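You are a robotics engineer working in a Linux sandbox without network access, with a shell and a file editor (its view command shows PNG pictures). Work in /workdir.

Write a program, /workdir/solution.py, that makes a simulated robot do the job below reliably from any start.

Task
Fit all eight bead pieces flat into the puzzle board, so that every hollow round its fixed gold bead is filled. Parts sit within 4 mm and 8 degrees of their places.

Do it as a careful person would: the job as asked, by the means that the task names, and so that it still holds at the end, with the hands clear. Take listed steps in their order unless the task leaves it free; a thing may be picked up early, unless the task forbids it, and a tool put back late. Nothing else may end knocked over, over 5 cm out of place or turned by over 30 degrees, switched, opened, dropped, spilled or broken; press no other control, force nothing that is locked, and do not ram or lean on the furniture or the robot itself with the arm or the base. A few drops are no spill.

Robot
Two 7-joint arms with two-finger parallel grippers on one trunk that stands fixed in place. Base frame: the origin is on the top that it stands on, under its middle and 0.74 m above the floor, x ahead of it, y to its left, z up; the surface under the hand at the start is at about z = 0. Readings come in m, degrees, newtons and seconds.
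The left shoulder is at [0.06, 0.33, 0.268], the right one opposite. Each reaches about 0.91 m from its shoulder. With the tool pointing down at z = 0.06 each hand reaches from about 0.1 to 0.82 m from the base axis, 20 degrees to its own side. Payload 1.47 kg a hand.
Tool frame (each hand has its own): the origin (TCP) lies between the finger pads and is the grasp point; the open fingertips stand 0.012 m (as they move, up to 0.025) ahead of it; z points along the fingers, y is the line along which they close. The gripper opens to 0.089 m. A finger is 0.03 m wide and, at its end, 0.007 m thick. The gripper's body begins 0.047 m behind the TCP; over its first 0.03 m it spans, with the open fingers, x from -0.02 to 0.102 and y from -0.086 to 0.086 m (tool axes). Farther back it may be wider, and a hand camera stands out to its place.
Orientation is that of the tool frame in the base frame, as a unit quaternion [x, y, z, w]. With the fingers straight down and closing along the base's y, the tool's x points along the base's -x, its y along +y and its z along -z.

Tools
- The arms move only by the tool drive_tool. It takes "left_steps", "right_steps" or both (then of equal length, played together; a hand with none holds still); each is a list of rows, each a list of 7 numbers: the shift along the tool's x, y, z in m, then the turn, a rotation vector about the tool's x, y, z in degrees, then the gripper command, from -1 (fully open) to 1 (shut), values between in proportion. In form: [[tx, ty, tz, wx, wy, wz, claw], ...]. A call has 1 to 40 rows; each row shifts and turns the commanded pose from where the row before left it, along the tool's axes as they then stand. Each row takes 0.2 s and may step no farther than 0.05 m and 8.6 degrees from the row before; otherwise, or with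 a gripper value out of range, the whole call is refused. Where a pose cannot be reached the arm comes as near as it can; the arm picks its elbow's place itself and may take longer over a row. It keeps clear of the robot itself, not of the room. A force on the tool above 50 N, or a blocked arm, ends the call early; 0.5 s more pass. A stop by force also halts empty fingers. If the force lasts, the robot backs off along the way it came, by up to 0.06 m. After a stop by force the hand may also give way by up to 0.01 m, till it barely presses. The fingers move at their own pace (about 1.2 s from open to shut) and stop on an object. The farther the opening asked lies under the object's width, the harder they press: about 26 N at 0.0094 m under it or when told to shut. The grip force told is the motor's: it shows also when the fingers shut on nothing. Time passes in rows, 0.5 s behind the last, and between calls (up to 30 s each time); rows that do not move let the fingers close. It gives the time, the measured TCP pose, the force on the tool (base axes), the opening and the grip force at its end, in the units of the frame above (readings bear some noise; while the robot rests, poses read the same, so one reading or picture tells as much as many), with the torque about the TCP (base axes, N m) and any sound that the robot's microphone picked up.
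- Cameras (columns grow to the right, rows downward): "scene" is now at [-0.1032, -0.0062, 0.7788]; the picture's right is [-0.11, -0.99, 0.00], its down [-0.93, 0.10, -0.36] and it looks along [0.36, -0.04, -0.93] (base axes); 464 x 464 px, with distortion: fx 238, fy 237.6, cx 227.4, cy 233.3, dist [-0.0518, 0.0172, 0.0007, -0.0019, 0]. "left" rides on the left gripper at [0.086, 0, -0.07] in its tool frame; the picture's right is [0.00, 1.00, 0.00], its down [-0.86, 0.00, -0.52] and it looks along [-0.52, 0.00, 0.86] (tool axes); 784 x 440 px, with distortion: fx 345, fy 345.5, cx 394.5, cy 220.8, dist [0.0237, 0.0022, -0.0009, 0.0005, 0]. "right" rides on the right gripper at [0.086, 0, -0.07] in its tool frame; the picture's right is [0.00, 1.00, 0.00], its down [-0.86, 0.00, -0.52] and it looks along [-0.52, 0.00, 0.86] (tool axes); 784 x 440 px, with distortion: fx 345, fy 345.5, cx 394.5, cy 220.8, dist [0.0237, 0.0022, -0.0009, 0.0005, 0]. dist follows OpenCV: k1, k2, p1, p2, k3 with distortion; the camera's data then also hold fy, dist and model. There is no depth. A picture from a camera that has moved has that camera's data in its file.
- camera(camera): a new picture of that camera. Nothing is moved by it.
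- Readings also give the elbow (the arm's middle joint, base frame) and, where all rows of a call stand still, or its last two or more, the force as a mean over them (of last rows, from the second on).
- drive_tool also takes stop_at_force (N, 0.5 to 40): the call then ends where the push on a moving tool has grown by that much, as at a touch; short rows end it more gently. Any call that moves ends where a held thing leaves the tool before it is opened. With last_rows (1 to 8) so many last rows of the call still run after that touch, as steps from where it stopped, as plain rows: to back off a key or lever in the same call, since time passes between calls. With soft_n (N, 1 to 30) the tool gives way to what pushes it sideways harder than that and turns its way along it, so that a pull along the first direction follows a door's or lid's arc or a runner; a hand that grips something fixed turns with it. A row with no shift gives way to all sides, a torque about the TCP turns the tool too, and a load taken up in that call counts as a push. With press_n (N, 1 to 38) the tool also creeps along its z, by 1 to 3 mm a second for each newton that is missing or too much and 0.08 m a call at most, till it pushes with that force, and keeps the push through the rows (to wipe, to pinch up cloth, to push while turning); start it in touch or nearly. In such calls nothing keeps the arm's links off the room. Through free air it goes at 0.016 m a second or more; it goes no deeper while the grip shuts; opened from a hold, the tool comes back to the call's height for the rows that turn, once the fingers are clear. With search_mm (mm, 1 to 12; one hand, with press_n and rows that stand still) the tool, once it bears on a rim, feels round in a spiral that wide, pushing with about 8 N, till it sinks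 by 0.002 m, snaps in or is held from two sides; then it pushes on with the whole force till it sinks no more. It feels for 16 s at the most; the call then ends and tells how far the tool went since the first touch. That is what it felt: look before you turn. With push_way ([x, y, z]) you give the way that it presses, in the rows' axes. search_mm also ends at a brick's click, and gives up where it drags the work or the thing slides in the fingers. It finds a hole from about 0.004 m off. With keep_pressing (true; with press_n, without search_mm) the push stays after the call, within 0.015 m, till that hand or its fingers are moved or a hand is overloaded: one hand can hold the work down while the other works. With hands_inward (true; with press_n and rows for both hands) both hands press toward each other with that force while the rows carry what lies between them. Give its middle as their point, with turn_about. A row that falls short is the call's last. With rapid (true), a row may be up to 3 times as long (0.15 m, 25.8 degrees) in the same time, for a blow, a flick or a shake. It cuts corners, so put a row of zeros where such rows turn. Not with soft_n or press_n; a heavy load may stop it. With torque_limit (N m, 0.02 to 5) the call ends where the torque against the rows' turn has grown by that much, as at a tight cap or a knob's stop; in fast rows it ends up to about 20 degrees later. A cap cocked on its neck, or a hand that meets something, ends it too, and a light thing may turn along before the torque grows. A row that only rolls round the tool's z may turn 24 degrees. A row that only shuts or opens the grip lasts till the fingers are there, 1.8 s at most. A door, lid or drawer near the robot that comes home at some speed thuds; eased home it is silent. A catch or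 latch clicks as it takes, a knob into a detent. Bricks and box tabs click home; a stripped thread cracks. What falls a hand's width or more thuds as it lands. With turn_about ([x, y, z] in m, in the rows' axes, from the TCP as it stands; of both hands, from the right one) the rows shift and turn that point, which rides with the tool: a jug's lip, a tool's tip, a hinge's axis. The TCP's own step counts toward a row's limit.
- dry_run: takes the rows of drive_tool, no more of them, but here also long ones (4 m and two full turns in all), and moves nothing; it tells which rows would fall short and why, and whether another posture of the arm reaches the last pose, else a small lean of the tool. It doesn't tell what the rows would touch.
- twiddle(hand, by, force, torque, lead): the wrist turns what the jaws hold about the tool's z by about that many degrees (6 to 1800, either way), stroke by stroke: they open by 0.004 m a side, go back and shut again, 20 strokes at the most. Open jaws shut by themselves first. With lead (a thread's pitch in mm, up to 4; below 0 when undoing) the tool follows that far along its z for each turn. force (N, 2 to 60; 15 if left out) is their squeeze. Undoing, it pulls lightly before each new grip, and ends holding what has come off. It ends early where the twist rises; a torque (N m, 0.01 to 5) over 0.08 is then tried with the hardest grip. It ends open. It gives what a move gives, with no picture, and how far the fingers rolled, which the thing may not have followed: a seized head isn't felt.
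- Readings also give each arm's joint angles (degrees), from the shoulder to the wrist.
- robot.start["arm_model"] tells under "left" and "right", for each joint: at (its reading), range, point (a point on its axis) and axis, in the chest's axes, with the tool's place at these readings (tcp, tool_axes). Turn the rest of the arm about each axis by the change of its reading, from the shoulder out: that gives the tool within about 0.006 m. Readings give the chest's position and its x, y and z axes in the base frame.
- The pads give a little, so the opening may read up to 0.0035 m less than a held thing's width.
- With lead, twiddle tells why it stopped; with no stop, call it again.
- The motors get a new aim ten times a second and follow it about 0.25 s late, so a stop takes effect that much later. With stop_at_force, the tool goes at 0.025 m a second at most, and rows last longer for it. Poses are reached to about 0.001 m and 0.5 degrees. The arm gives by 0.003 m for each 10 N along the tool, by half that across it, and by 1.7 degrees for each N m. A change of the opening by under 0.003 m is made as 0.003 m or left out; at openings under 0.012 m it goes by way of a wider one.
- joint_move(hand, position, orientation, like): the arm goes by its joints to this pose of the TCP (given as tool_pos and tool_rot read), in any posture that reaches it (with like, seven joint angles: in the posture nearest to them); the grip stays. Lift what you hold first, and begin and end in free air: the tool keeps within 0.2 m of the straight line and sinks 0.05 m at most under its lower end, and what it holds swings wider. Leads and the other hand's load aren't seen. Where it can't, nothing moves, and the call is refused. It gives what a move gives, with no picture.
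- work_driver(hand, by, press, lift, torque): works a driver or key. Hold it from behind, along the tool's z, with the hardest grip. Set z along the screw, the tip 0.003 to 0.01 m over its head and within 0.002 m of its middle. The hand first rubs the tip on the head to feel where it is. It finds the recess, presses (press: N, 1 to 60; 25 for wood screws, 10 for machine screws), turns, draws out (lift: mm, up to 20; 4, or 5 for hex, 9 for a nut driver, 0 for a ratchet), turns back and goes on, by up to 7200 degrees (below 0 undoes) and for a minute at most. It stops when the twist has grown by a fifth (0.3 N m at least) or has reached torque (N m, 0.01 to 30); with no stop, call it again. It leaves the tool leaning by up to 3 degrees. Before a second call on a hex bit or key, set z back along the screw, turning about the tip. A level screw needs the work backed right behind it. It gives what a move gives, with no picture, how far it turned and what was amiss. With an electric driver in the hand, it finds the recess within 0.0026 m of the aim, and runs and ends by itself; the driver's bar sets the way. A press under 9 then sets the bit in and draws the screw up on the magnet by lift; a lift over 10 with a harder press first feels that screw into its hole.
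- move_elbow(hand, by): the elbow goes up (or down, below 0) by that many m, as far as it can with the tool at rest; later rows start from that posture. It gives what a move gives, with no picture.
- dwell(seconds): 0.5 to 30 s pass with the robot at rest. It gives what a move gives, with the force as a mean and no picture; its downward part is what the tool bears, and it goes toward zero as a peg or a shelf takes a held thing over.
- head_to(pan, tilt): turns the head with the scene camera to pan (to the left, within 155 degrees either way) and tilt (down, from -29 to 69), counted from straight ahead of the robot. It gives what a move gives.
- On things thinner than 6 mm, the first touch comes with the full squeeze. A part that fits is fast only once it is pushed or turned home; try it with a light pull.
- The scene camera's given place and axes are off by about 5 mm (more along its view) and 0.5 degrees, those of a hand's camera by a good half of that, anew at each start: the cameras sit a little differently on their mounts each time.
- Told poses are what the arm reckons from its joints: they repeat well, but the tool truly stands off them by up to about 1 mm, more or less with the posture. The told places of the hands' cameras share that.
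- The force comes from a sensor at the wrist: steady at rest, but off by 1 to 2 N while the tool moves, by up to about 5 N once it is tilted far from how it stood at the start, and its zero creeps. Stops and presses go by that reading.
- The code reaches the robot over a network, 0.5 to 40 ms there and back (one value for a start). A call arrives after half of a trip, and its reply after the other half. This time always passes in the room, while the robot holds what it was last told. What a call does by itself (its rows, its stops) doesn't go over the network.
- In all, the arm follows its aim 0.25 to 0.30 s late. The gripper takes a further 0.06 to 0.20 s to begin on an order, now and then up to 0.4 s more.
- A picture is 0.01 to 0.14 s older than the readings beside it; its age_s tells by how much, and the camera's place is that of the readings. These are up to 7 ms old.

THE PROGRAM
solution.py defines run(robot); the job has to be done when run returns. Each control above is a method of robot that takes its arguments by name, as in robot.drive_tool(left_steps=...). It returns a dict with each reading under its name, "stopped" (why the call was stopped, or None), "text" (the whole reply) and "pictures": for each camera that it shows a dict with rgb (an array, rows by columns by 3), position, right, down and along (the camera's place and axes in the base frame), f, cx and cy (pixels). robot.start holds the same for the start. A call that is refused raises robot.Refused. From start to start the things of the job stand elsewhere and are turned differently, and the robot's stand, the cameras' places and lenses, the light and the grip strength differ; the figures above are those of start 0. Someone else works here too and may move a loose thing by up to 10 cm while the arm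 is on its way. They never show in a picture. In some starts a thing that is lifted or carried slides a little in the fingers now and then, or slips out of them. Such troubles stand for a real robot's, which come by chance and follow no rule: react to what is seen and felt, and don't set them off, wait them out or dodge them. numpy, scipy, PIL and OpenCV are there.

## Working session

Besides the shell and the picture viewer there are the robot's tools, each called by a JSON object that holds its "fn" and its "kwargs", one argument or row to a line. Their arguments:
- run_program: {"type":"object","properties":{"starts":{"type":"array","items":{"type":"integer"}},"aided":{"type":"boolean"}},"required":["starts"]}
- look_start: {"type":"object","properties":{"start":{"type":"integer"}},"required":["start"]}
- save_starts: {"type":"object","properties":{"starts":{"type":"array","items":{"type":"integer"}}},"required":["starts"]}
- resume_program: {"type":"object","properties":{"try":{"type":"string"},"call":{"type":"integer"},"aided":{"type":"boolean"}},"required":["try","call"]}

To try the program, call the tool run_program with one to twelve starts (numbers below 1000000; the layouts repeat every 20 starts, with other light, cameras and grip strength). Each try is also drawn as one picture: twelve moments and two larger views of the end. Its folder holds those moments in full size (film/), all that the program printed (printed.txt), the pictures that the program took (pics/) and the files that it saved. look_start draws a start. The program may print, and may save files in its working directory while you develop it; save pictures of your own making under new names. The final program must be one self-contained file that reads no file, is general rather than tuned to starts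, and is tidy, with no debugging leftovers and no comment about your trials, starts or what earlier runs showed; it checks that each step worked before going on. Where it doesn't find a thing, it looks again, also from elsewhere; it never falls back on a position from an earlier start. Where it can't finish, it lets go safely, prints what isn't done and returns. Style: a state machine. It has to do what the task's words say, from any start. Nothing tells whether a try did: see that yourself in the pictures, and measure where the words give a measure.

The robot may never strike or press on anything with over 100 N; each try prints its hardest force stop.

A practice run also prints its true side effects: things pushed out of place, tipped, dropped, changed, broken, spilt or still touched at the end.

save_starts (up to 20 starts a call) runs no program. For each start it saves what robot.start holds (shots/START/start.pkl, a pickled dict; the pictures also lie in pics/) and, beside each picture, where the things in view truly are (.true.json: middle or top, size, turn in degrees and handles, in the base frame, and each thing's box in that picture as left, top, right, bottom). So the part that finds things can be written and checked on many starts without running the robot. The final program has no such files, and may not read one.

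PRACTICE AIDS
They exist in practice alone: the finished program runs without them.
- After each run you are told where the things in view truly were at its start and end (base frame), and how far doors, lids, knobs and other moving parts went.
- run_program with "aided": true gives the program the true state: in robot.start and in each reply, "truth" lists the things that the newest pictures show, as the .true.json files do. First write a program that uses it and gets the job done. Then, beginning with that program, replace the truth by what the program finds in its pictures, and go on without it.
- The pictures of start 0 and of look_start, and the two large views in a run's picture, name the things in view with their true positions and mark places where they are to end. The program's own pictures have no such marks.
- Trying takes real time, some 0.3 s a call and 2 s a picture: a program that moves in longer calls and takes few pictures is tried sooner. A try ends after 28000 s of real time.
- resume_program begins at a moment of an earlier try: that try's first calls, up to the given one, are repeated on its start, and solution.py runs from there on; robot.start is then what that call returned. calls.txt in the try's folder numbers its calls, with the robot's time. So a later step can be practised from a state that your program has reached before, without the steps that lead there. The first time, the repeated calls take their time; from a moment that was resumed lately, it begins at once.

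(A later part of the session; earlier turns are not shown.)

```bash
cd /workdir; ls; ls dev runs; wc -l dev/*.py; cat dev/p1_head.py dev/p2_kin.py
```

```text
dev
pics
runs
shots
solution.py
start0
viz
dev:
base.py
cam.py
e1.py
e2.py
e3.py
e4.py
e5.py
e6.py
k0.py
p1_head.py
p2_kin.py
p3_puzzle.py
p4_plan.py
p6_rig.py
t1.py
t2.py
t3.py
t4.py
t5.py

runs:
002_start8
003_start8
004_start8
005_start8
006_start8
007_start0
007_start14
008_start0
008_start14
009_start8
   64 dev/base.py
   25 dev/cam.py
   33 dev/e1.py
   61 dev/e2.py
   27 dev/e3.py
   14 dev/e4.py
   45 dev/e5.py
   46 dev/e6.py
   24 dev/k0.py
  105 dev/p1_head.py
  125 dev/p2_kin.py
  115 dev/p3_puzzle.py
  101 dev/p4_plan.py
  101 dev/p6_rig.py
    8 dev/t1.py
   21 dev/t2.py
   24 dev/t3.py
   45 dev/t4.py
   16 dev/t5.py
 1000 total
"""Fit the eight bead pieces into the puzzle board.

Lengths are in metres and angles in degrees, in the robot's base frame unless said otherwise.
"""
import itertools
from dataclasses import dataclass
from functools import lru_cache

import cv2
import numpy as np
from scipy.optimize import least_squares
from scipy.spatial.transform import Rotation

# ---------------------------------------------------------------- the puzzle

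PITCH = 0.0205          # from one hollow to the next
RADIUS = 0.010          # of a bead
CELLS = 6               # hollows along a side of the board
BOARD_HALF = 0.0715     # from the board's middle to the outside of its wall
WALL = 0.010            # the wall's thickness
WALL_TOP = 0.022
CONE_TOP = 0.0165       # the cones that stand between the hollows
SEAT = 0.020            # height of a bead's middle in its hollow

SHAPES = {
    "red": ((0, 2), (1, 2), (2, 2), (0, 1), (0, 0)),
    "orange": ((0, 1), (1, 1), (2, 1), (2, 0)),
    "blue": ((1, 2), (1, 1), (2, 1), (1, 0), (0, 0)),
    "green": ((0, 2), (1, 2), (1, 1), (2, 1), (2, 0)),
    "white": ((1, 0), (0, 1), (1, 1), (2, 1), (1, 2)),
    "purple": ((0, 1), (0, 0), (1, 0)),
    "pink": ((0, 1), (1, 1), (1, 0), (2, 0)),
    "black": ((0, 0), (0, 1), (1, 0), (1, 1)),
}

# ---------------------------------------------------------------- the robot

HANDS = ("left", "right")
SIDE = {"left": 1, "right": -1}
FULL_GAP = 0.0888
FINGER_HALF_WIDTH = 0.015
FINGER_THICKNESS = 0.007
GRIP_DEPTH = 0.0035     # how far the fingertips reach below the beads' middles
UP = np.array([0.0, 0.0, 1.0])


def wrap(angle):
    return (angle + 180.0) % 360.0 - 180.0


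def turn(axis, angle):
    c, s = np.cos(np.radians(angle)), np.sin(np.radians(angle))
    if axis == "x":
        return np.array([[1.0, 0, 0], [0, c, -s], [0, s, c]])
    if axis == "y":
        return np.array([[c, 0, s], [0, 1.0, 0], [-s, 0, c]])
    return np.array([[c, -s, 0], [s, c, 0], [0, 0, 1.0]])


class Pose:
    """A rigid frame: its axes as columns, and its origin."""

    def __init__(self, axes=np.eye(3), origin=(0.0, 0.0, 0.0)):
        self.axes, self.origin = np.array(axes, float), np.array(origin, float)

    def __matmul__(self, other):
        if isinstance(other, Pose):
            return Pose(self.axes @ other.axes, self @ other.origin)
        return np.asarray(other) @ self.axes.T + self.origin

    def inverse(self):
        return Pose(self.axes.T, -self.axes.T @ self.origin)

    def moved(self, shift, rotvec=(0.0, 0.0, 0.0)):
        """Shifted, and turned about its origin, along the axes of the frame it is given in."""
        return Pose(Rotation.from_rotvec(rotvec, degrees=True).as_matrix() @ self.axes, self.origin + shift)

    def at_height(self, z):
        return Pose(self.axes, (*self.origin[:2], z))

    def angle_to(self, other):
        return np.degrees(Rotation.from_matrix(self.axes.T @ other.axes).magnitude())

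    @property
    def yaw(self):
        return np.degrees(np.arctan2(-self.axes[0, 1], self.axes[1, 1]))

    @property
    def tilt(self):
        return np.degrees(np.arccos(min(1.0, abs(self.axes[2, 2]))))


def flat(x, y, z, yaw):
    return Pose(turn("z", yaw), (x, y, z))


def pointing_down(x, y, z, yaw):
    return Pose(turn("z", yaw) @ np.diag([-1.0, 1.0, -1.0]), (x, y, z))


def tip_lead(gap):
    """How far the fingertips stand ahead of the TCP: the fingers swing on links."""
    return np.sqrt(0.055 ** 2 - (gap / 2 - 0.0095) ** 2) - 0.030


# ---------------------------------------------------------------- arm geometry

LINKS = np.array([(0, 0, 0), (0, 0, 0), (0, 0, 0.293), (0.0525, 0, 0), (-0.0776, 0, 0.3425), (0, 0, 0),
                  (-0.076, 0, 0.097), (0, 0, 0.1498)])
JOINT_LOW = np.array([-150, -110, -170, 5, -80, 10, -160])
JOINT_HIGH = np.array([150, 110, 170, 175, 80, 170, 160])

# The left arm's outline as capsules: link (7 is the tool), two ends, radius. The right is its mirror image.
ARM_CAPSULES = (
    (0, (0, 0, -0.25), (0, 0, -0.07), 0.052), (0, (0, -0.07, 0), (0, 0.045, 0), 0.056),
    (1, (0, -0.075, 0), (0, -0.06, 0.14), 0.054), (1, (0, 0, 0.12), (0, 0, 0.22), 0.055),
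    (2, (0.0525, -0.05, 0), (0.0525, 0.05, 0), 0.058), (2, (0, 0, -0.08), (0, -0.05, 0), 0.055),
    (3, (0, 0, 0), (-0.0776, 0, 0.09), 0.058), (3, (-0.0776, 0, 0.09), (-0.0776, 0, 0.24), 0.048),
    (4, (0, -0.03, -0.09), (0, -0.03, 0), 0.05), (5, (0, 0, 0), (-0.076, 0, 0), 0.052),
    (7, (0, 0, -0.24), (0, 0, -0.155), 0.045),
    (7, (0, -0.017, -0.135), (0, 0.017, -0.135), 0.039), (7, (0, -0.025, -0.10), (0, 0.025, -0.10), 0.032),
    (7, (0, -0.032, -0.07), (0, 0.032, -0.07), 0.025), (7, (0.09, 0, -0.075), (0.03, 0, -0.13), 0.024),
)
MAST_CAPSULES = (((0, 0, 0), (0, 0, 0.04), 0.056), ((-0.11, 0.01, 0.098), (0.062, 0.01, 0.098), 0.018),
                 ((-0.11, -0.01, 0.098), (0.062, -0.01, 0.098), 0.018),
                 ((-0.01, 0, 0.11), (-0.16, 0, 0.70), 0.03), ((-0.15, 0, 0.75), (-0.13, 0, 0.80), 0.09))


def spheres(start, end, radius):
    count = 2 + int(np.linalg.norm(np.subtract(end, start)) / (0.7 * radius))
    return np.c_[np.linspace(start, end, count), np.full(count, radius)]


MAST = np.vstack([spheres(*capsule) for capsule in MAST_CAPSULES])
ARM = [np.vstack([spheres(*c[1:]) for c in ARM_CAPSULES if c[0] == link] or [np.zeros((0, 4))])
       for link in range(8)]


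def shoulder(hand):
    return np.array([0.06, 0.33 * SIDE[hand], 0.268])


def link_frames(hand, joints):
    """The frames of the seven links and of the tool."""
    frame, frames = Pose(origin=shoulder(hand)), []
    for k, angle in enumerate(joints):
        frame = frame @ Pose(turn("y", angle) if k % 2 else turn("z", -SIDE[hand] * angle), LINKS[k])
        frames.append(frame)
    return frames + [frame @ Pose(turn("z", 180), LINKS[7])]


def posture(hand, tool):
    """Joint angles that give this tool pose with the elbow up, or None where there are none in range."""
    along = tool.axes[:, 2]
    flange = tool @ (0, 0, -LINKS[6, 2] - LINKS[7, 2]) - shoulder(hand)
    upper, fore = LINKS[2] + LINKS[3], LINKS[4]
    a, b = np.linalg.norm(upper), np.linalg.norm(fore)
    lean_a, lean_b = np.arctan2(upper[0], upper[2]), np.arctan2(fore[0], fore[2])
    forearm, wrist = np.eye(3), None
    heading = flange * (1, 1, 0)
    for _ in range(12):
        offset = heading - (heading @ along) * along
        before, wrist = wrist, flange + LINKS[6, 0] * offset / np.linalg.norm(offset)
        c = np.linalg.norm(wrist)
        if not abs(a - b) < c < a + b - 0.004:
            return None
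        azimuth = np.degrees(np.arctan2(wrist[1], wrist[0]))
        q2 = np.degrees(np.arccos(wrist[2] / c) - lean_a - np.arccos((a * a + c * c - b * b) / (2 * a * c)))
        q4 = np.degrees(lean_a - lean_b + np.arccos((c * c - a * a - b * b) / (2 * a * b)))
        forearm = turn("z", azimuth) @ turn("y", q2 + q4)
        heading = forearm[:, 2]
        if before is not None and np.linalg.norm(wrist - before) < 2e-4:
            break
    else:
        return None
    rest = forearm.T @ tool.axes @ turn("z", 180)
    q5, q6, q7 = np.degrees([np.arctan2(rest[1, 2], rest[0, 2]), np.arccos(min(1.0, rest[2, 2])),
                             np.arctan2(rest[2, 1], -rest[2, 0])])
    joints = np.array([-SIDE[hand] * azimuth, q2, 0, q4, -SIDE[hand] * q5, q6, -SIDE[hand] * q7])
    return joints if ((JOINT_LOW <= joints) & (joints <= JOINT_HIGH)).all() else None


def outline(hand, joints, gap):
    """Spheres (middle, radius) that cover the arm, link by link."""
    fingers = [spheres((0, s * (gap / 2 + 0.003), 0.008), (0, s * (0.045 + 0.3 * gap), -0.055), 0.017)
               for s in (-1, 1)]
    parts = ARM[:7] + [np.vstack([ARM[7], *fingers])]
    return [np.c_[frame @ (part[:, :3] * (1, SIDE[hand], 1)), part[:, 3]]
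            for frame, part in zip(link_frames(hand, joints), parts)]


def distance(first, second):
    between = np.linalg.norm(first[:, None, :3] - second[None, :, :3], axis=2)
    return (between - first[:, 3:] - second[:, 3]).min()


def clearance(hand, joints, gap, others):
    """The least distance from the arm to the mast, to the spheres `others` and to its own foot."""
    parts = outline(hand, joints, gap)
    return min(distance(np.vstack(parts[1:]), np.vstack([MAST, others])),
               distance(np.vstack(parts[5:]), np.vstack(parts[:2])))


def parked(azimuth, roll=90.0):
    """The posture of an idle arm: high, folded and turned outward by `azimuth`."""
    return np.array([-azimuth, -12, 0, 62, 0, 130, roll])


def sweep(hand, start, goal, step=0.035):
    """Tool poses from start to goal that go round the arm's foot and keep the wrist off its stop."""
    foot = shoulder(hand)

    def polar(tool):
        dx, dy = (tool.origin - foot)[:2]
        azimuth = np.degrees(np.arctan2(dy, dx))
        middle = azimuth + 180
        lean = Rotation.from_matrix(pointing_down(0, 0, 0, tool.yaw).axes.T @ tool.axes).as_rotvec(degrees=True)
        return np.r_[np.hypot(dx, dy), azimuth, tool.origin[2], middle + wrap(tool.yaw - middle), lean]

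    a, b = polar(start), polar(goal)
    change = b - a
    length = np.linalg.norm([change[0], max(a[0], b[0]) * np.radians(change[1]), change[2]])
    count = max(1, int(np.ceil(max(length / step, np.linalg.norm(change[3:]) / 7.5))))
    poses = []
    for reach, azimuth, z, yaw, *lean in np.linspace(a, b, count + 1)[1:]:
        x, y, _ = foot + turn("z", azimuth) @ (reach, 0, 0)
        poses.append(pointing_down(x, y, z, yaw) @ Pose().moved(0, lean))
    return poses
```

```bash
cd /workdir; cat dev/p3_puzzle.py dev/p4_plan.py
```

```text
# ---------------------------------------------------------------- tiling and grasps

def cell_xy(cells):
    """Where hollows lie in the board's frame."""
    return (np.asarray(cells, float) - (CELLS - 1) / 2) * PITCH


def beads_of(name):
    """The middles of a piece's beads in its own frame, whose origin is their mean."""
    cells = np.array(SHAPES[name], float)
    return np.c_[(cells - cells.mean(axis=0)) * PITCH, np.zeros(len(cells))]


def turned_cells(name, quarters):
    cells = SHAPES[name]
    for _ in range(quarters):
        cells = [(-y, x) for x, y in cells]
    x0, y0 = min(cells)
    return frozenset((x - x0, y - y0) for x, y in cells)


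def symmetries(name):
    """The turns about the upright that leave a piece as it was."""
    return [90 * k for k in range(4) if turned_cells(name, k) == turned_cells(name, 0)]


def solve_tiling(free, names):
    """Each piece's pose in the board's frame such that they cover the free hollows, or None."""
    if not names:
        return {}
    x0, y0 = min(free)
    for name in names:
        for quarters in range(4 // len(symmetries(name))):
            cells = {(x0 + x, y0 + y) for x, y in turned_cells(name, quarters)}
            rest = solve_tiling(free - cells, [n for n in names if n != name]) if cells <= free else None
            if rest is not None:
                return {name: flat(*cell_xy(list(cells)).mean(axis=0), SEAT, 90 * quarters), **rest}
    return None


@dataclass(frozen=True)
class Grasp:
    tool: Pose          # in the piece's frame
    width: float
    flaw: float         # 0 for the best hold


def pinch(beads, tool):
    """Where each finger stops as it closes on these beads, and which of them it meets."""
    local = tool.inverse() @ beads
    beside = np.maximum(np.abs(local[:, 0]) - FINGER_HALF_WIDTH, 0)
    beyond = np.hypot(beside, np.maximum(local[:, 2], 0))
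    bulge = np.sqrt(np.maximum(RADIUS ** 2 - beyond ** 2, 0))
    reach = np.where(beyond < RADIUS, np.outer((-1, 1), local[:, 1]) + bulge, -1.0)
    return reach.max(axis=1) * (-1, 1), reach > reach.max(axis=1, keepdims=True) - 1e-4


def grasp_at(beads, across, lean):
    """Fingers that close along y about x = across, or None where that is no safe hold.

    Leaning fingers take the beads at `across` with their lower corner.
    """
    corner = np.sign(lean) * (FINGER_HALF_WIDTH - 0.006)
    tips = Pose(pointing_down(0, 0, 0, 0).axes @ turn("y", -lean), (across, 0, 0))
    tips = tips @ Pose(origin=(-corner, 0, GRIP_DEPTH))
    (low, high), (on_low, on_high) = pinch(beads, tips)
    if not 0 < high - low < 0.07:
        return None
    first, second, touched = beads[on_low, 0], beads[on_high, 0], beads[on_low | on_high, 0]
    overlap = min(first.max(), second.max()) - max(first.min(), second.min())
    drift = max(np.abs(pinch(beads, tips.moved((off, 0, 0)))[0] - (low, high)).max() for off in (-0.0025, 0.0025))
    if overlap < -1e-4 or drift > 3e-4 or abs(touched.max() + touched.min() - 2 * across) > 1e-3:
        return None
    if np.ptp(touched) < 1e-3:
        flaw = 1.0 + 200 * abs(across)
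    elif np.ptp(touched) > 1.2 * PITCH:
        flaw = 1.0
    else:
        flaw = 0.0 if overlap > 1e-3 else 0.5
    tool = tips @ Pose(origin=(0, (low + high) / 2, -tip_lead(high - low)))
    return Grasp(tool, high - low, flaw + abs(lean) / 8)


@lru_cache(maxsize=None)
def grasps_of(name):
    """The ways to pinch a piece from above that still hold when the hand is a little off."""
    grasps = []
    for yaw, lean in itertools.product(range(0, 360, 45), (0, -18, 18, -33, 33)):
        beads = beads_of(name) @ turn("z", yaw)
        for across in sorted({round((a + b) / 2, 5) for a in beads[:, 0] for b in beads[:, 0]}):
            grasp = grasp_at(beads, across, lean)
            if grasp:
                grasps.append(Grasp(flat(0, 0, 0, yaw) @ grasp.tool, grasp.width, grasp.flaw))
    return sorted(grasps, key=lambda grasp: grasp.flaw)


def finger_gap_to(points, tool, inner, outer):
    """Level distance from points to the ground that the fingers cover between two openings."""
    local = np.abs(flat(*(tool @ (0, 0, tip_lead(inner))), tool.yaw).inverse() @ points)
    dx = np.maximum(local[:, 0] - FINGER_HALF_WIDTH - 0.02 * np.sin(np.radians(tool.tilt)), 0)
    dy = np.maximum(np.maximum(inner / 2 - local[:, 1], local[:, 1] - outer / 2 - FINGER_THICKNESS), 0)
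    return np.hypot(dx, dy)


WALL_POINTS = np.array([turn("z", 90 * k) @ (t, BOARD_HALF - d, WALL_TOP) for k in range(4)
                        for t in np.linspace(-BOARD_HALF, BOARD_HALF, 49) for d in (0, WALL / 2, WALL)])


def finger_floor(tool, inner, outer, beads, wall):
    """The height at which the fingertips come down on one of these beads or wall points."""
    gaps = finger_gap_to(beads, tool, inner, outer)
    tops = beads[gaps < RADIUS, 2] + np.sqrt(RADIUS ** 2 - gaps[gaps < RADIUS] ** 2)
    return max([0.0, *tops, *wall[finger_gap_to(wall, tool, inner, outer) < 0.002, 2]])


# ---------------------------------------------------------------- planning a move

CARRY_HEIGHT = 0.060        # of a carried piece's middle
APPROACH_HEIGHT = 0.13      # of the TCP between two moves
GRIP_PLAY = 0.018           # how much wider than the piece the fingers come down
RELEASE_PLAY = 0.006        # and how much wider they let it go
PARKINGS = (30, 70, 110, 145)
GOOD_GRASP = 1.1
TIGHT, ROOMY = 0.008, 0.05  # the least clearance of the arm, and one that is ample


def other(hand):
    return HANDS[1 - HANDS.index(hand)]


def release_drop(grasp, seat, beads):
    """How far above its seat a piece is when the fingers come to rest on the wall or on these beads."""
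    floor = finger_floor(seat @ grasp.tool, grasp.width, grasp.width + RELEASE_PLAY, beads, WALL_POINTS)
    return max(0.0, floor - (SEAT - GRIP_DEPTH))


def best_order(seats, gold):
    """The order of the pieces that lets the fingers take each of them deepest into the board."""
    beads = {name: seat @ beads_of(name) for name, seat in seats.items()}
    options = {name: [(grasp.flaw, release_drop(grasp, seat, gold[None]),
                       {n: release_drop(grasp, seat, beads[n]) for n in seats})
                      for grasp in grasps_of(name) if grasp.flaw < GOOD_GRASP] for name, seat in seats.items()}

    @lru_cache(maxsize=None)
    def finish(placed):
        ways = []
        for name in sorted(seats.keys() - placed):
            cost = min(flaw + 250 * max([drop] + [drops[n] for n in placed]) for flaw, drop, drops in options[name])
            later, order = finish(placed | {name})
            ways.append((round(cost + later, 6), (name,) + order))
        return min(ways, default=(0.0, ()))

    return list(finish(frozenset())[1])


@dataclass
class Move:
    """One hand taking one piece from `source` to `goal`, with the other arm parked."""
    hand: str
    grasp: Grasp
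    source: Pose
    goal: Pose
    cost: float
    spin: float = None      # which of the piece's symmetric turns goes into the board; None for a move on the table
    parking: float = None

    @property
    def key(self):
        return self.hand, id(self.grasp), self.spin

    def lifted(self, piece):
        return (piece @ self.grasp.tool).moved((CARRY_HEIGHT - piece.origin[2]) * UP)

    def approach(self):
        return (self.source @ self.grasp.tool).at_height(APPROACH_HEIGHT)

    def route(self):
        up, over = self.lifted(self.source), self.lifted(self.goal)
        return [self.approach(), self.source @ self.grasp.tool, up, *sweep(self.hand, up, over),
                self.goal @ self.grasp.tool, over.at_height(APPROACH_HEIGHT)]


@lru_cache(maxsize=None)
def parked_outline(hand, azimuth):
    return np.vstack(outline(hand, parked(azimuth), FULL_GAP))


def rate(move, parkings):
    """Choose the idle arm's parking for a move, and add to its cost what tight clearances are worth."""
    postures = [posture(move.hand, tool) for tool in move.route()]
    if any(joints is None for joints in postures):
        return np.inf
    gap = move.grasp.width + GRIP_PLAY
    own = min(clearance(move.hand, joints, gap, MAST) for joints in postures)
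    swept = np.vstack([part for joints in postures for part in outline(move.hand, joints, gap)[3:]])
    rooms = [min(ROOMY, distance(swept, parked_outline(other(move.hand), azimuth))) for azimuth in parkings]
    move.parking = parkings[int(np.argmax(rooms))]
    room = min(own, max(rooms))
    strain = max(0.0, max(abs(joints[6]) for joints in postures) - 135) / 50
    stretch = max(0.0, 60 - min(joints[3] for joints in postures)) / 30
    return move.cost + 60 * (ROOMY - room) + strain + stretch if room > TIGHT else np.inf


def best_move(moves, parking):
    """The cheapest feasible one of these moves, given where the arms are parked now."""
    best, least = None, np.inf
    for move in sorted(moves, key=lambda move: move.cost):
        if move.cost >= least:
            break
        first = parking[other(move.hand)] or PARKINGS[0]
        cost = rate(move, [first] + [azimuth for azimuth in PARKINGS if azimuth != first])
        if cost < least:
            best, least = move, cost
    return best
```

```bash
cd /workdir; cat dev/p6_rig.py dev/e6.py dev/cam.py
```

```text
# ---------------------------------------------------------------- driving the robot

class Rig:
    """The robot's controls in terms of poses, with its latest readings."""

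    def __init__(self, robot):
        self.robot = robot
        self.reading = robot.start
        self.opening = {hand: FULL_GAP for hand in HANDS}
        self.parking = {hand: None for hand in HANDS}

    def tool(self, hand):
        return Pose(Rotation.from_quat(self.reading[hand + "_tool_rot"]).as_matrix(), self.reading[hand + "_tool_pos"])

    def joints(self, hand):
        return np.array(self.reading[hand + "_joint angles"])

    def gap(self, hand):
        return self.reading[hand + "_finger_gap"]

    def rows(self, hand, poses, opening):
        claw = float(np.clip(1 - 2 * opening / FULL_GAP, -1, 1))
        steps = [a.inverse() @ b for a, b in zip([self.tool(hand)] + poses, poses)]
        return [[*step.origin.tolist(), *Rotation.from_matrix(step.axes).as_rotvec(degrees=True).tolist(), claw]
                for step in steps]

    def reaches(self, hand, poses, opening):
        """Whether the robot itself holds that it can follow these poses."""
        poses = poses if len(poses) <= 40 else poses[:3] + poses[3:-3:2] + poses[-3:]
        reply = self.robot.dry_run(**{hand + "_steps": self.rows(hand, poses, opening)})
        return "fall short" not in reply["text"]

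    def drive(self, hand, goal, opening=None, step=0.035, **options):
        """Move the tool to a pose; False if it was stopped on the way or fell short."""
        if opening is not None:
            self.opening[hand] = min(opening, FULL_GAP)
        self.parking[hand] = None
        rows = self.rows(hand, sweep(hand, self.tool(hand), goal, step), self.opening[hand])
        for first in range(0, len(rows), 40):
            self.reading = self.robot.drive_tool(**{hand + "_steps": rows[first:first + 40]}, **options)
            if self.reading["stopped"]:
                return False
        return np.linalg.norm(self.tool(hand).origin - goal.origin) < 0.004 and self.tool(hand).angle_to(goal) < 2

    def grip(self, hand, opening):
        self.opening[hand] = min(opening, FULL_GAP)
        row = self.rows(hand, [self.tool(hand)], self.opening[hand])[0]
        self.reading = self.robot.drive_tool(**{hand + "_steps": [[0.0] * 6 + row[6:]]})

    def rise(self, hand, height, opening=None):
        tool = self.tool(hand)
        return tool.origin[2] > height - 0.003 or self.drive(hand, tool.at_height(height), opening)

    def room_on_way(self, hand, postures):
        """The least clearance of an arm that goes by its joints through these postures."""
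        others = np.vstack(outline(other(hand), self.joints(other(hand)), FULL_GAP))
        room = ROOMY
        for start, end in zip([self.joints(hand)] + postures, postures):
            for joints in np.linspace(start, end, 14)[1:]:
                height = link_frames(hand, joints)[7].origin[2]
                room = min(room, clearance(hand, joints, self.opening[hand], others), height - 0.06)
        return room

    def travel(self, hand, joints):
        """Take an empty hand to a posture, by way of a roomy one where the straight way is tight."""
        self.rise(hand, APPROACH_HEIGHT)
        self.parking[hand] = None
        now = self.joints(hand)
        leave, arrive = (np.array([np.clip(q[0], -60, 45), -14, 0, 128, 0, 66, q[6]]) for q in (now, joints))
        ways = [[joints], [arrive, joints], [leave, joints], [leave, arrive, joints]]
        for way in sorted(ways, key=lambda way: 0.004 * len(way) - self.room_on_way(hand, way)):
            if all(self.joint_move(hand, stop) for stop in way):
                return True
        return False

    def joint_move(self, hand, joints):
        goal = link_frames(hand, joints)[7]
        try:
            self.reading = self.robot.joint_move(
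                hand=hand, position=goal.origin.tolist(), like=[float(angle) for angle in joints],
                orientation=Rotation.from_matrix(goal.axes).as_quat().tolist())
        except self.robot.Refused:
            return False
        return not self.reading["stopped"] and np.linalg.norm(self.tool(hand).origin - goal.origin) < 0.01

    def park(self, hand, azimuth=PARKINGS[0]):
        if self.parking[hand] != azimuth:
            roll = float(np.clip(self.joints(hand)[6], -120, 120))
            if self.travel(hand, parked(azimuth, roll)):
                self.parking[hand] = azimuth
        return self.parking[hand] == azimuth

    def make_way(self, hand, azimuth):
        """Park the other arm, having first moved this one off where it could be in the way."""
        if self.parking[other(hand)] == azimuth:
            return True
        if self.parking[other(hand)] is not None and self.parking[hand] is None:
            self.park(hand)
        return self.park(other(hand), azimuth)


import pickle
def run(robot):
    rig=Rig(robot); LOG=[]; names=list(SHAPES)
    def snap(cam,tag,**kw):
        r=robot.camera(camera=cam); p=r['pictures'][cam]
        LOG.append(dict(cam=cam,tag=tag,pic=p,reading={k:v for k,v in rig.reading.items() if k not in('pictures','text','truth')},truth=r['truth'],**kw)); return r['truth']
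    def pose_of(n,t):
        c=np.array(SHAPES[n],float); off=np.r_[(c.mean(0)-(c.max(0)+c.min(0))/2)*PITCH,0]
        return flat(*t['centre'],t['yaw'])@Pose(origin=off)
    for h in HANDS: rig.park(h)
    T=snap('scene','survey'); P=[t for t in T if t['name'].startswith('bead')]
    if len(P)<8: print('only',len(P)); pickle.dump(LOG,open('log.pkl','wb')); return
    B=flat(*T[0]['centre'][:2],0,T[0]['yaw']); poses={n:pose_of(n,t) for n,t in zip(names,P)}
    seats=solve_tiling({(x,y) for x in range(6) for y in range(6)}-{(2,4)},names); gold=np.r_[cell_xy((2,4)),SEAT]
    placed=[]
    def near(T,pose,n):
        c=[(np.linalg.norm(pose_of(n,t).origin-pose.origin),t) for t in T if t['name'].startswith('bead') and abs(max(t['size'])-(np.ptp(np.array(SHAPES[n]),axis=0).max()*PITCH+0.02))<0.004]
        return min(c,key=lambda x:x[0])[1]
    for n in best_order(seats,gold):
        beads=np.vstack([gold]+[seats[m]@beads_of(m) for m in placed])
        moves=[Move(h,g,poses[n],B@seats[n]@flat(0,0,0,s),g.flaw+250*release_drop(g,seats[n]@flat(0,0,0,s),beads)+(0.3 if rig.parking[h] else 0),s) for h in HANDS for g in grasps_of(n) if g.flaw<GOOD_GRASP for s in symmetries(n)]
        m=best_move(moves,rig.parking)
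        if m is None: print(n,'no move'); continue
        h=m.hand; g=m.grasp
        rig.make_way(h,m.parking); ok=rig.travel(h,posture(h,m.approach()))
        snap(h,'high',name=n)
        print(n,h,'w %.1f flaw %.1f'%(g.width*1e3,g.flaw),'travel',ok,'dry',rig.reaches(h,m.route(),g.width+GRIP_PLAY),rig.reading['time_s'])
        rig.drive(h,m.lifted(m.source),g.width+GRIP_PLAY+0.02)
        t=near(snap(h,'low',name=n),m.source,n); src=pose_of(n,t)
        if np.linalg.norm(src.origin-m.source.origin)>0.003: print('  MOVED',src.origin-m.source.origin); m.source=src; rig.drive(h,m.lifted(src))
        rig.drive(h,src@g.tool,g.width+GRIP_PLAY,step=0.015); snap(h,'down',name=n)
        rig.grip(h,0); gap=rig.gap(h); snap(h,'shut',name=n)
        ok=rig.drive(h,m.lifted(src),step=0.02); t=near(snap(h,'lifted',name=n),src.at_height(0.06),n)
        print('  gap %.4f %.4f'%(gap,rig.gap(h)),rig.reading[h+'_gripper_force'],ok,t['centre'],t['yaw'],t['tilt'],rig.reading['stopped'])
        ok=rig.drive(h,m.lifted(m.goal)); T=snap(h,'over',name=n)
        if not ok: print('  carry',rig.reading['stopped'],rig.gap(h))
        drop=release_drop(g,seats[n]@flat(0,0,0,m.spin),beads); put=m.goal@g.tool
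        rig.drive(h,put.moved((drop+0.006)*UP),step=0.012); snap(h,'near',name=n)
        rig.drive(h,put.moved(-0.003*UP),step=0.001,stop_at_force=3)
        print('  drop expected %.4f got %.4f'%(drop,rig.tool(h).origin[2]-put.origin[2]),rig.reading[h+'_wrist_force'])
        rig.grip(h,g.width+RELEASE_PLAY); rig.rise(h,0.085); rig.grip(h,FULL_GAP)
        T=snap(h,'done',name=n); t=near(T,m.goal,n); e=pose_of(n,t)
        print('  seated err',np.round((e.origin-m.goal.origin)*1e3,1),round(wrap(e.yaw-m.goal.yaw)),t['tilt'],[ (x['centre'],x['yaw']) for x in T if 'board' in x['name']])
        placed.append(n)
    for h in HANDS: rig.park(h)
    snap('scene','end'); pickle.dump(LOG,open('log.pkl','wb'))
import numpy as np, cv2, pickle, json
np.set_printoptions(precision=4, suppress=True, linewidth=160)
def proj(p, X):
    R=np.array([p['right'],p['down'],p['along']]); c=(X-p['position'])@R.T
    x=c[...,0]/c[...,2]; y=c[...,1]/c[...,2]; k1,k2,p1,p2,k3=p['dist']; r2=x*x+y*y
    g=1+k1*r2+k2*r2*r2+k3*r2**3
    xd=x*g+2*p1*x*y+p2*(r2+2*x*x); yd=y*g+p1*(r2+2*y*y)+2*p2*x*y
    return np.stack([p['f']*xd+p['cx'],p['fy']*yd+p['cy']],-1)
def rect(p,c,yaw,half,n,z):
    u=np.linspace(-half,half,n); U,V=np.meshgrid(u,-u); a=np.radians(yaw)
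    X=np.stack([c[0]+U*np.cos(a)-V*np.sin(a),c[1]+U*np.sin(a)+V*np.cos(a),U*0+z],-1)
    m=proj(p,X).astype(np.float32)
    return cv2.remap(p['rgb'],m[...,0],m[...,1],cv2.INTER_CUBIC)
def ray(p,uv):
    K=np.array([[p['f'],0,p['cx']],[0,p['fy'],p['cy']],[0,0,1.]])
    xy=cv2.undistortPoints(np.array(uv,float).reshape(-1,1,2),K,np.array(p['dist'],float)).reshape(-1,2)
    d=np.c_[xy,np.ones(len(xy))]@np.array([p['right'],p['down'],p['along']])
    return d/np.linalg.norm(d,axis=1,keepdims=True)
def tri(obs):
    A=np.zeros((3,3));b=np.zeros(3)
    for p,uv in obs:
        d=ray(p,[uv])[0];M=np.eye(3)-np.outer(d,d);A+=M;b+=M@p['position']
    return np.linalg.solve(A,b)
def onz(p,uv,z):
    d=ray(p,[uv])[0]; return p['position']+d*(z-p['position'][2])/d[2]
```

```bash
cd /workdir; ls runs/009_start8 runs/009_start8/pics | head -40; cat runs/009_start8/printed.txt | head -60; ls viz; python -c "
import pickle
L=pickle.load(open('runs/009_start8/log.pkl','rb'))
print(len(L))
for i,l in enumerate(L): print(i,l['cam'],l['tag'],l.get('name'),len(l['truth']),end=' | ')
print(L[1]['truth']); print(L[1]['pic'].keys())
"
```

```text
runs/009_start8:
calls.txt
film
film.png
log.pkl
pics
printed.txt
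solution.py

runs/009_start8/pics:
000_left.json
000_left.png
000_right.json
000_right.png
000_scene.json
000_scene.png
004_scene.json
004_scene.png
007_right.json
007_right.png
010_right.json
010_right.png
012_right.json
012_right.png
014_right.json
014_right.png
017_right.json
017_right.png
019_right.json
019_right.png
021_right.json
021_right.png
027_right.json
027_right.png
031_right.json
031_right.png
034_right.json
034_right.png
036_right.json
036_right.png
black right w 40.5 flaw 0.0 travel True dry True 11.4
  gap 0.0404 0.0404 19.7 True [0.202, 0.145, 0.06] 172.0 1 None
  drop expected 0.0055 got 0.0045 [0.0, 0.2, 0.5]
  seated err [-1.1  0.1  0. ] 0 0 [([0.467, 0.045, 0.015], -124.0)]
blue right w 40.5 flaw 0.5 travel True dry True 31.2
  gap 0.0404 0.0404 20.1 True [0.295, -0.142, 0.06] 27.0 0 None
  drop expected 0.0000 got 0.0031 [0.2, -0.1, -0.2]
  seated err [-0.7  0.2  0. ] 1 0 [([0.467, 0.045, 0.015], -124.0)]
purple right w 40.5 flaw 0.5 travel True dry True 52.9
  gap 0.0404 0.0404 19.4 True [0.204, -0.069, 0.059] 166.0 0 None
  drop expected 0.0055 got 0.0050 [-0.2, -0.4, 0.5]
  seated err [-0.2  0.   0. ] 3 0 [([0.467, 0.045, 0.015], -124.0)]
pink left w 40.5 flaw 0.5 travel True dry True 80.6
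  gap 0.0404 0.0404 19.9 True [0.289, -0.331, 0.061] 124.0 0 None
  drop expected 0.0055 got 0.0046 [0.0, 0.0, 0.2]
  seated err [ 0.3 -0.4  0. ] 1 0 [([0.467, 0.045, 0.015], -124.0)]
red left w 61.0 flaw 0.5 travel True dry True 100.5
  gap 0.0607 0.0607 19.5 True [0.189, 0.06, 0.059] -116.0 0 None
  drop expected 0.0055 got 0.0055 [-0.4, -0.2, 0.1]
  seated err [-0.7  0.9  0. ] 1 0 [([0.467, 0.046, 0.015], -124.0)]
orange right w 34.5 flaw 1.0 travel True dry True 127.9
  gap 0.0343 0.0343 19.8 True [0.269, 0.255, 0.06] 86.0 0 None
  drop expected 0.0055 got 0.0049 [0.0, -0.2, 0.4]
  seated err [0.1 0.4 0. ] -1 0 [([0.467, 0.046, 0.015], -124.0)]
green left w 40.5 flaw 0.5 travel True dry True 155.3
  gap 0.0404 0.0404 19.5 True [0.415, 0.307, 0.06] -163.0 0 None
  drop expected 0.0055 got 0.0049 [-0.3, 0.2, 0.5]
  seated err [0.7 0.2 0. ] 0 0 [([0.467, 0.046, 0.015], -124.0)]
white left w 61.0 flaw 1.0 travel True dry True 174.9
  gap 0.0607 0.0607 19.7 True [0.29, 0.093, 0.058] -115.0 0 None
  drop expected 0.0135 got 0.0119 [0.0, 0.0, 0.4]
  seated err [ 0.2 -0.2  0. ] 1 0 [([0.467, 0.046, 0.015], -124.0)]
a.png
b.png
scene_0.png
scene_12.png
scene_16.png
scene_4.png
scene_8.png
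66
0 scene survey None 9 | 1 right high black 9 | 2 right low black 9 | 3 right down black 9 | 4 right shut black 9 | 5 right lifted black 9 | 6 right over black 9 | 7 right near black 9 | 8 right done black 9 | 9 right high blue 9 | 10 right low blue 9 | 11 right down blue 9 | 12 right shut blue 9 | 13 right lifted blue 9 | 14 right over blue 9 | 15 right near blue 9 | 16 right done blue 9 | 17 right high purple 9 | 18 right low purple 9 | 19 right down purple 9 | 20 right shut purple 9 | 21 right lifted purple 9 | 22 right over purple 9 | 23 right near purple 9 | 24 right done purple 9 | 25 left high pink 10 | 26 left low pink 10 | 27 left down pink 10 | 28 left shut pink 10 | 29 left lifted pink 10 | 30 left over pink 9 | 31 left near pink 9 | 32 left done pink 9 | 33 left high red 9 | 34 left low red 9 | 35 left down red 9 | 36 left shut red 9 | 37 left lifted red 9 | 38 left over red 9 | 39 left near red 9 | 40 left done red 9 | 41 right high orange 9 | 42 right low orange 9 | 43 right down orange 9 | 44 right shut orange 9 | 45 right lifted orange 9 | 46 right over orange 10 | 47 right near orange 10 | 48 right done orange 10 | 49 left high green 11 | 50 left low green 11 | 51 left down green 11 | 52 left shut green 11 | 53 left lifted green 11 | 54 left over green 9 | 55 left near green 9 | 56 left done green 9 | 57 left high white 9 | 58 left low white 9 | 59 left down white 9 | 60 left shut white 9 | 61 left lifted white 9 | 62 left over white 9 | 63 left near white 9 | 64 left done white 9 | 65 scene end None 9 | [{'name': 'puzzle board', 'centre': [0.467, 0.045, 0.015], 'size': [0.143, 0.143, 0.03], 'yaw': -124.0, 'tilt': 0, 'foot_top_z': [0.0, 0.03]}, {'name': 'bead puzzle piece', 'centre': [0.188, 0.06, 0.01], 'size': [0.061, 0.061, 0.02], 'yaw': -117.0, 'tilt':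 0, 'foot_top_z': [0.0, 0.02]}, {'name': 'bead puzzle piece', 'centre': [0.269, 0.255, 0.01], 'size': [0.061, 0.041, 0.02], 'yaw': 86.0, 'tilt': 0, 'foot_top_z': [0.0, 0.02]}, {'name': 'bead puzzle piece', 'centre': [0.294, -0.141, 0.01], 'size': [0.061, 0.061, 0.02], 'yaw': 27.0, 'tilt': 0, 'foot_top_z': [0.0, 0.02]}, {'name': 'bead puzzle piece', 'centre': [0.415, 0.308, 0.01], 'size': [0.061, 0.061, 0.02], 'yaw': -162.0, 'tilt': 0, 'foot_top_z': [0.0, 0.02]}, {'name': 'bead puzzle piece', 'centre': [0.289, 0.094, 0.01], 'size': [0.061, 0.061, 0.02], 'yaw': -115.0, 'tilt': 0, 'foot_top_z': [0.0, 0.02]}, {'name': 'bead puzzle piece', 'centre': [0.204, -0.07, 0.01], 'size': [0.041, 0.041, 0.02], 'yaw': 166.0, 'tilt': 0, 'foot_top_z': [0.0, 0.02]}, {'name': 'bead puzzle piece', 'centre': [0.288, -0.333, 0.01], 'size': [0.061, 0.041, 0.02], 'yaw': 124.0, 'tilt': 0, 'foot_top_z': [0.0, 0.02]}, {'name': 'bead puzzle piece', 'centre': [0.202, 0.145, 0.01], 'size': [0.041, 0.041, 0.02], 'yaw': 172.0, 'tilt': 0, 'foot_top_z': [0.0, 0.02]}]
dict_keys(['position', 'right', 'down', 'along', 'f', 'cx', 'cy', 'fy', 'dist', 'model', 'age_s', 'rgb'])
```

```bash
cd /workdir; python -c "
import pickle,numpy as np,cv2
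L=pickle.load(open('runs/009_start8/log.pkl','rb'))
ims=[L[i]['pic']['rgb'] for i in (33,34,35,37,38,39,40,63)]
g=np.vstack([np.hstack(ims[i:i+2]) for i in range(0,8,2)])
cv2.imwrite('viz/a.png',g[...,::-1])
"
```

```text
(no output)
```

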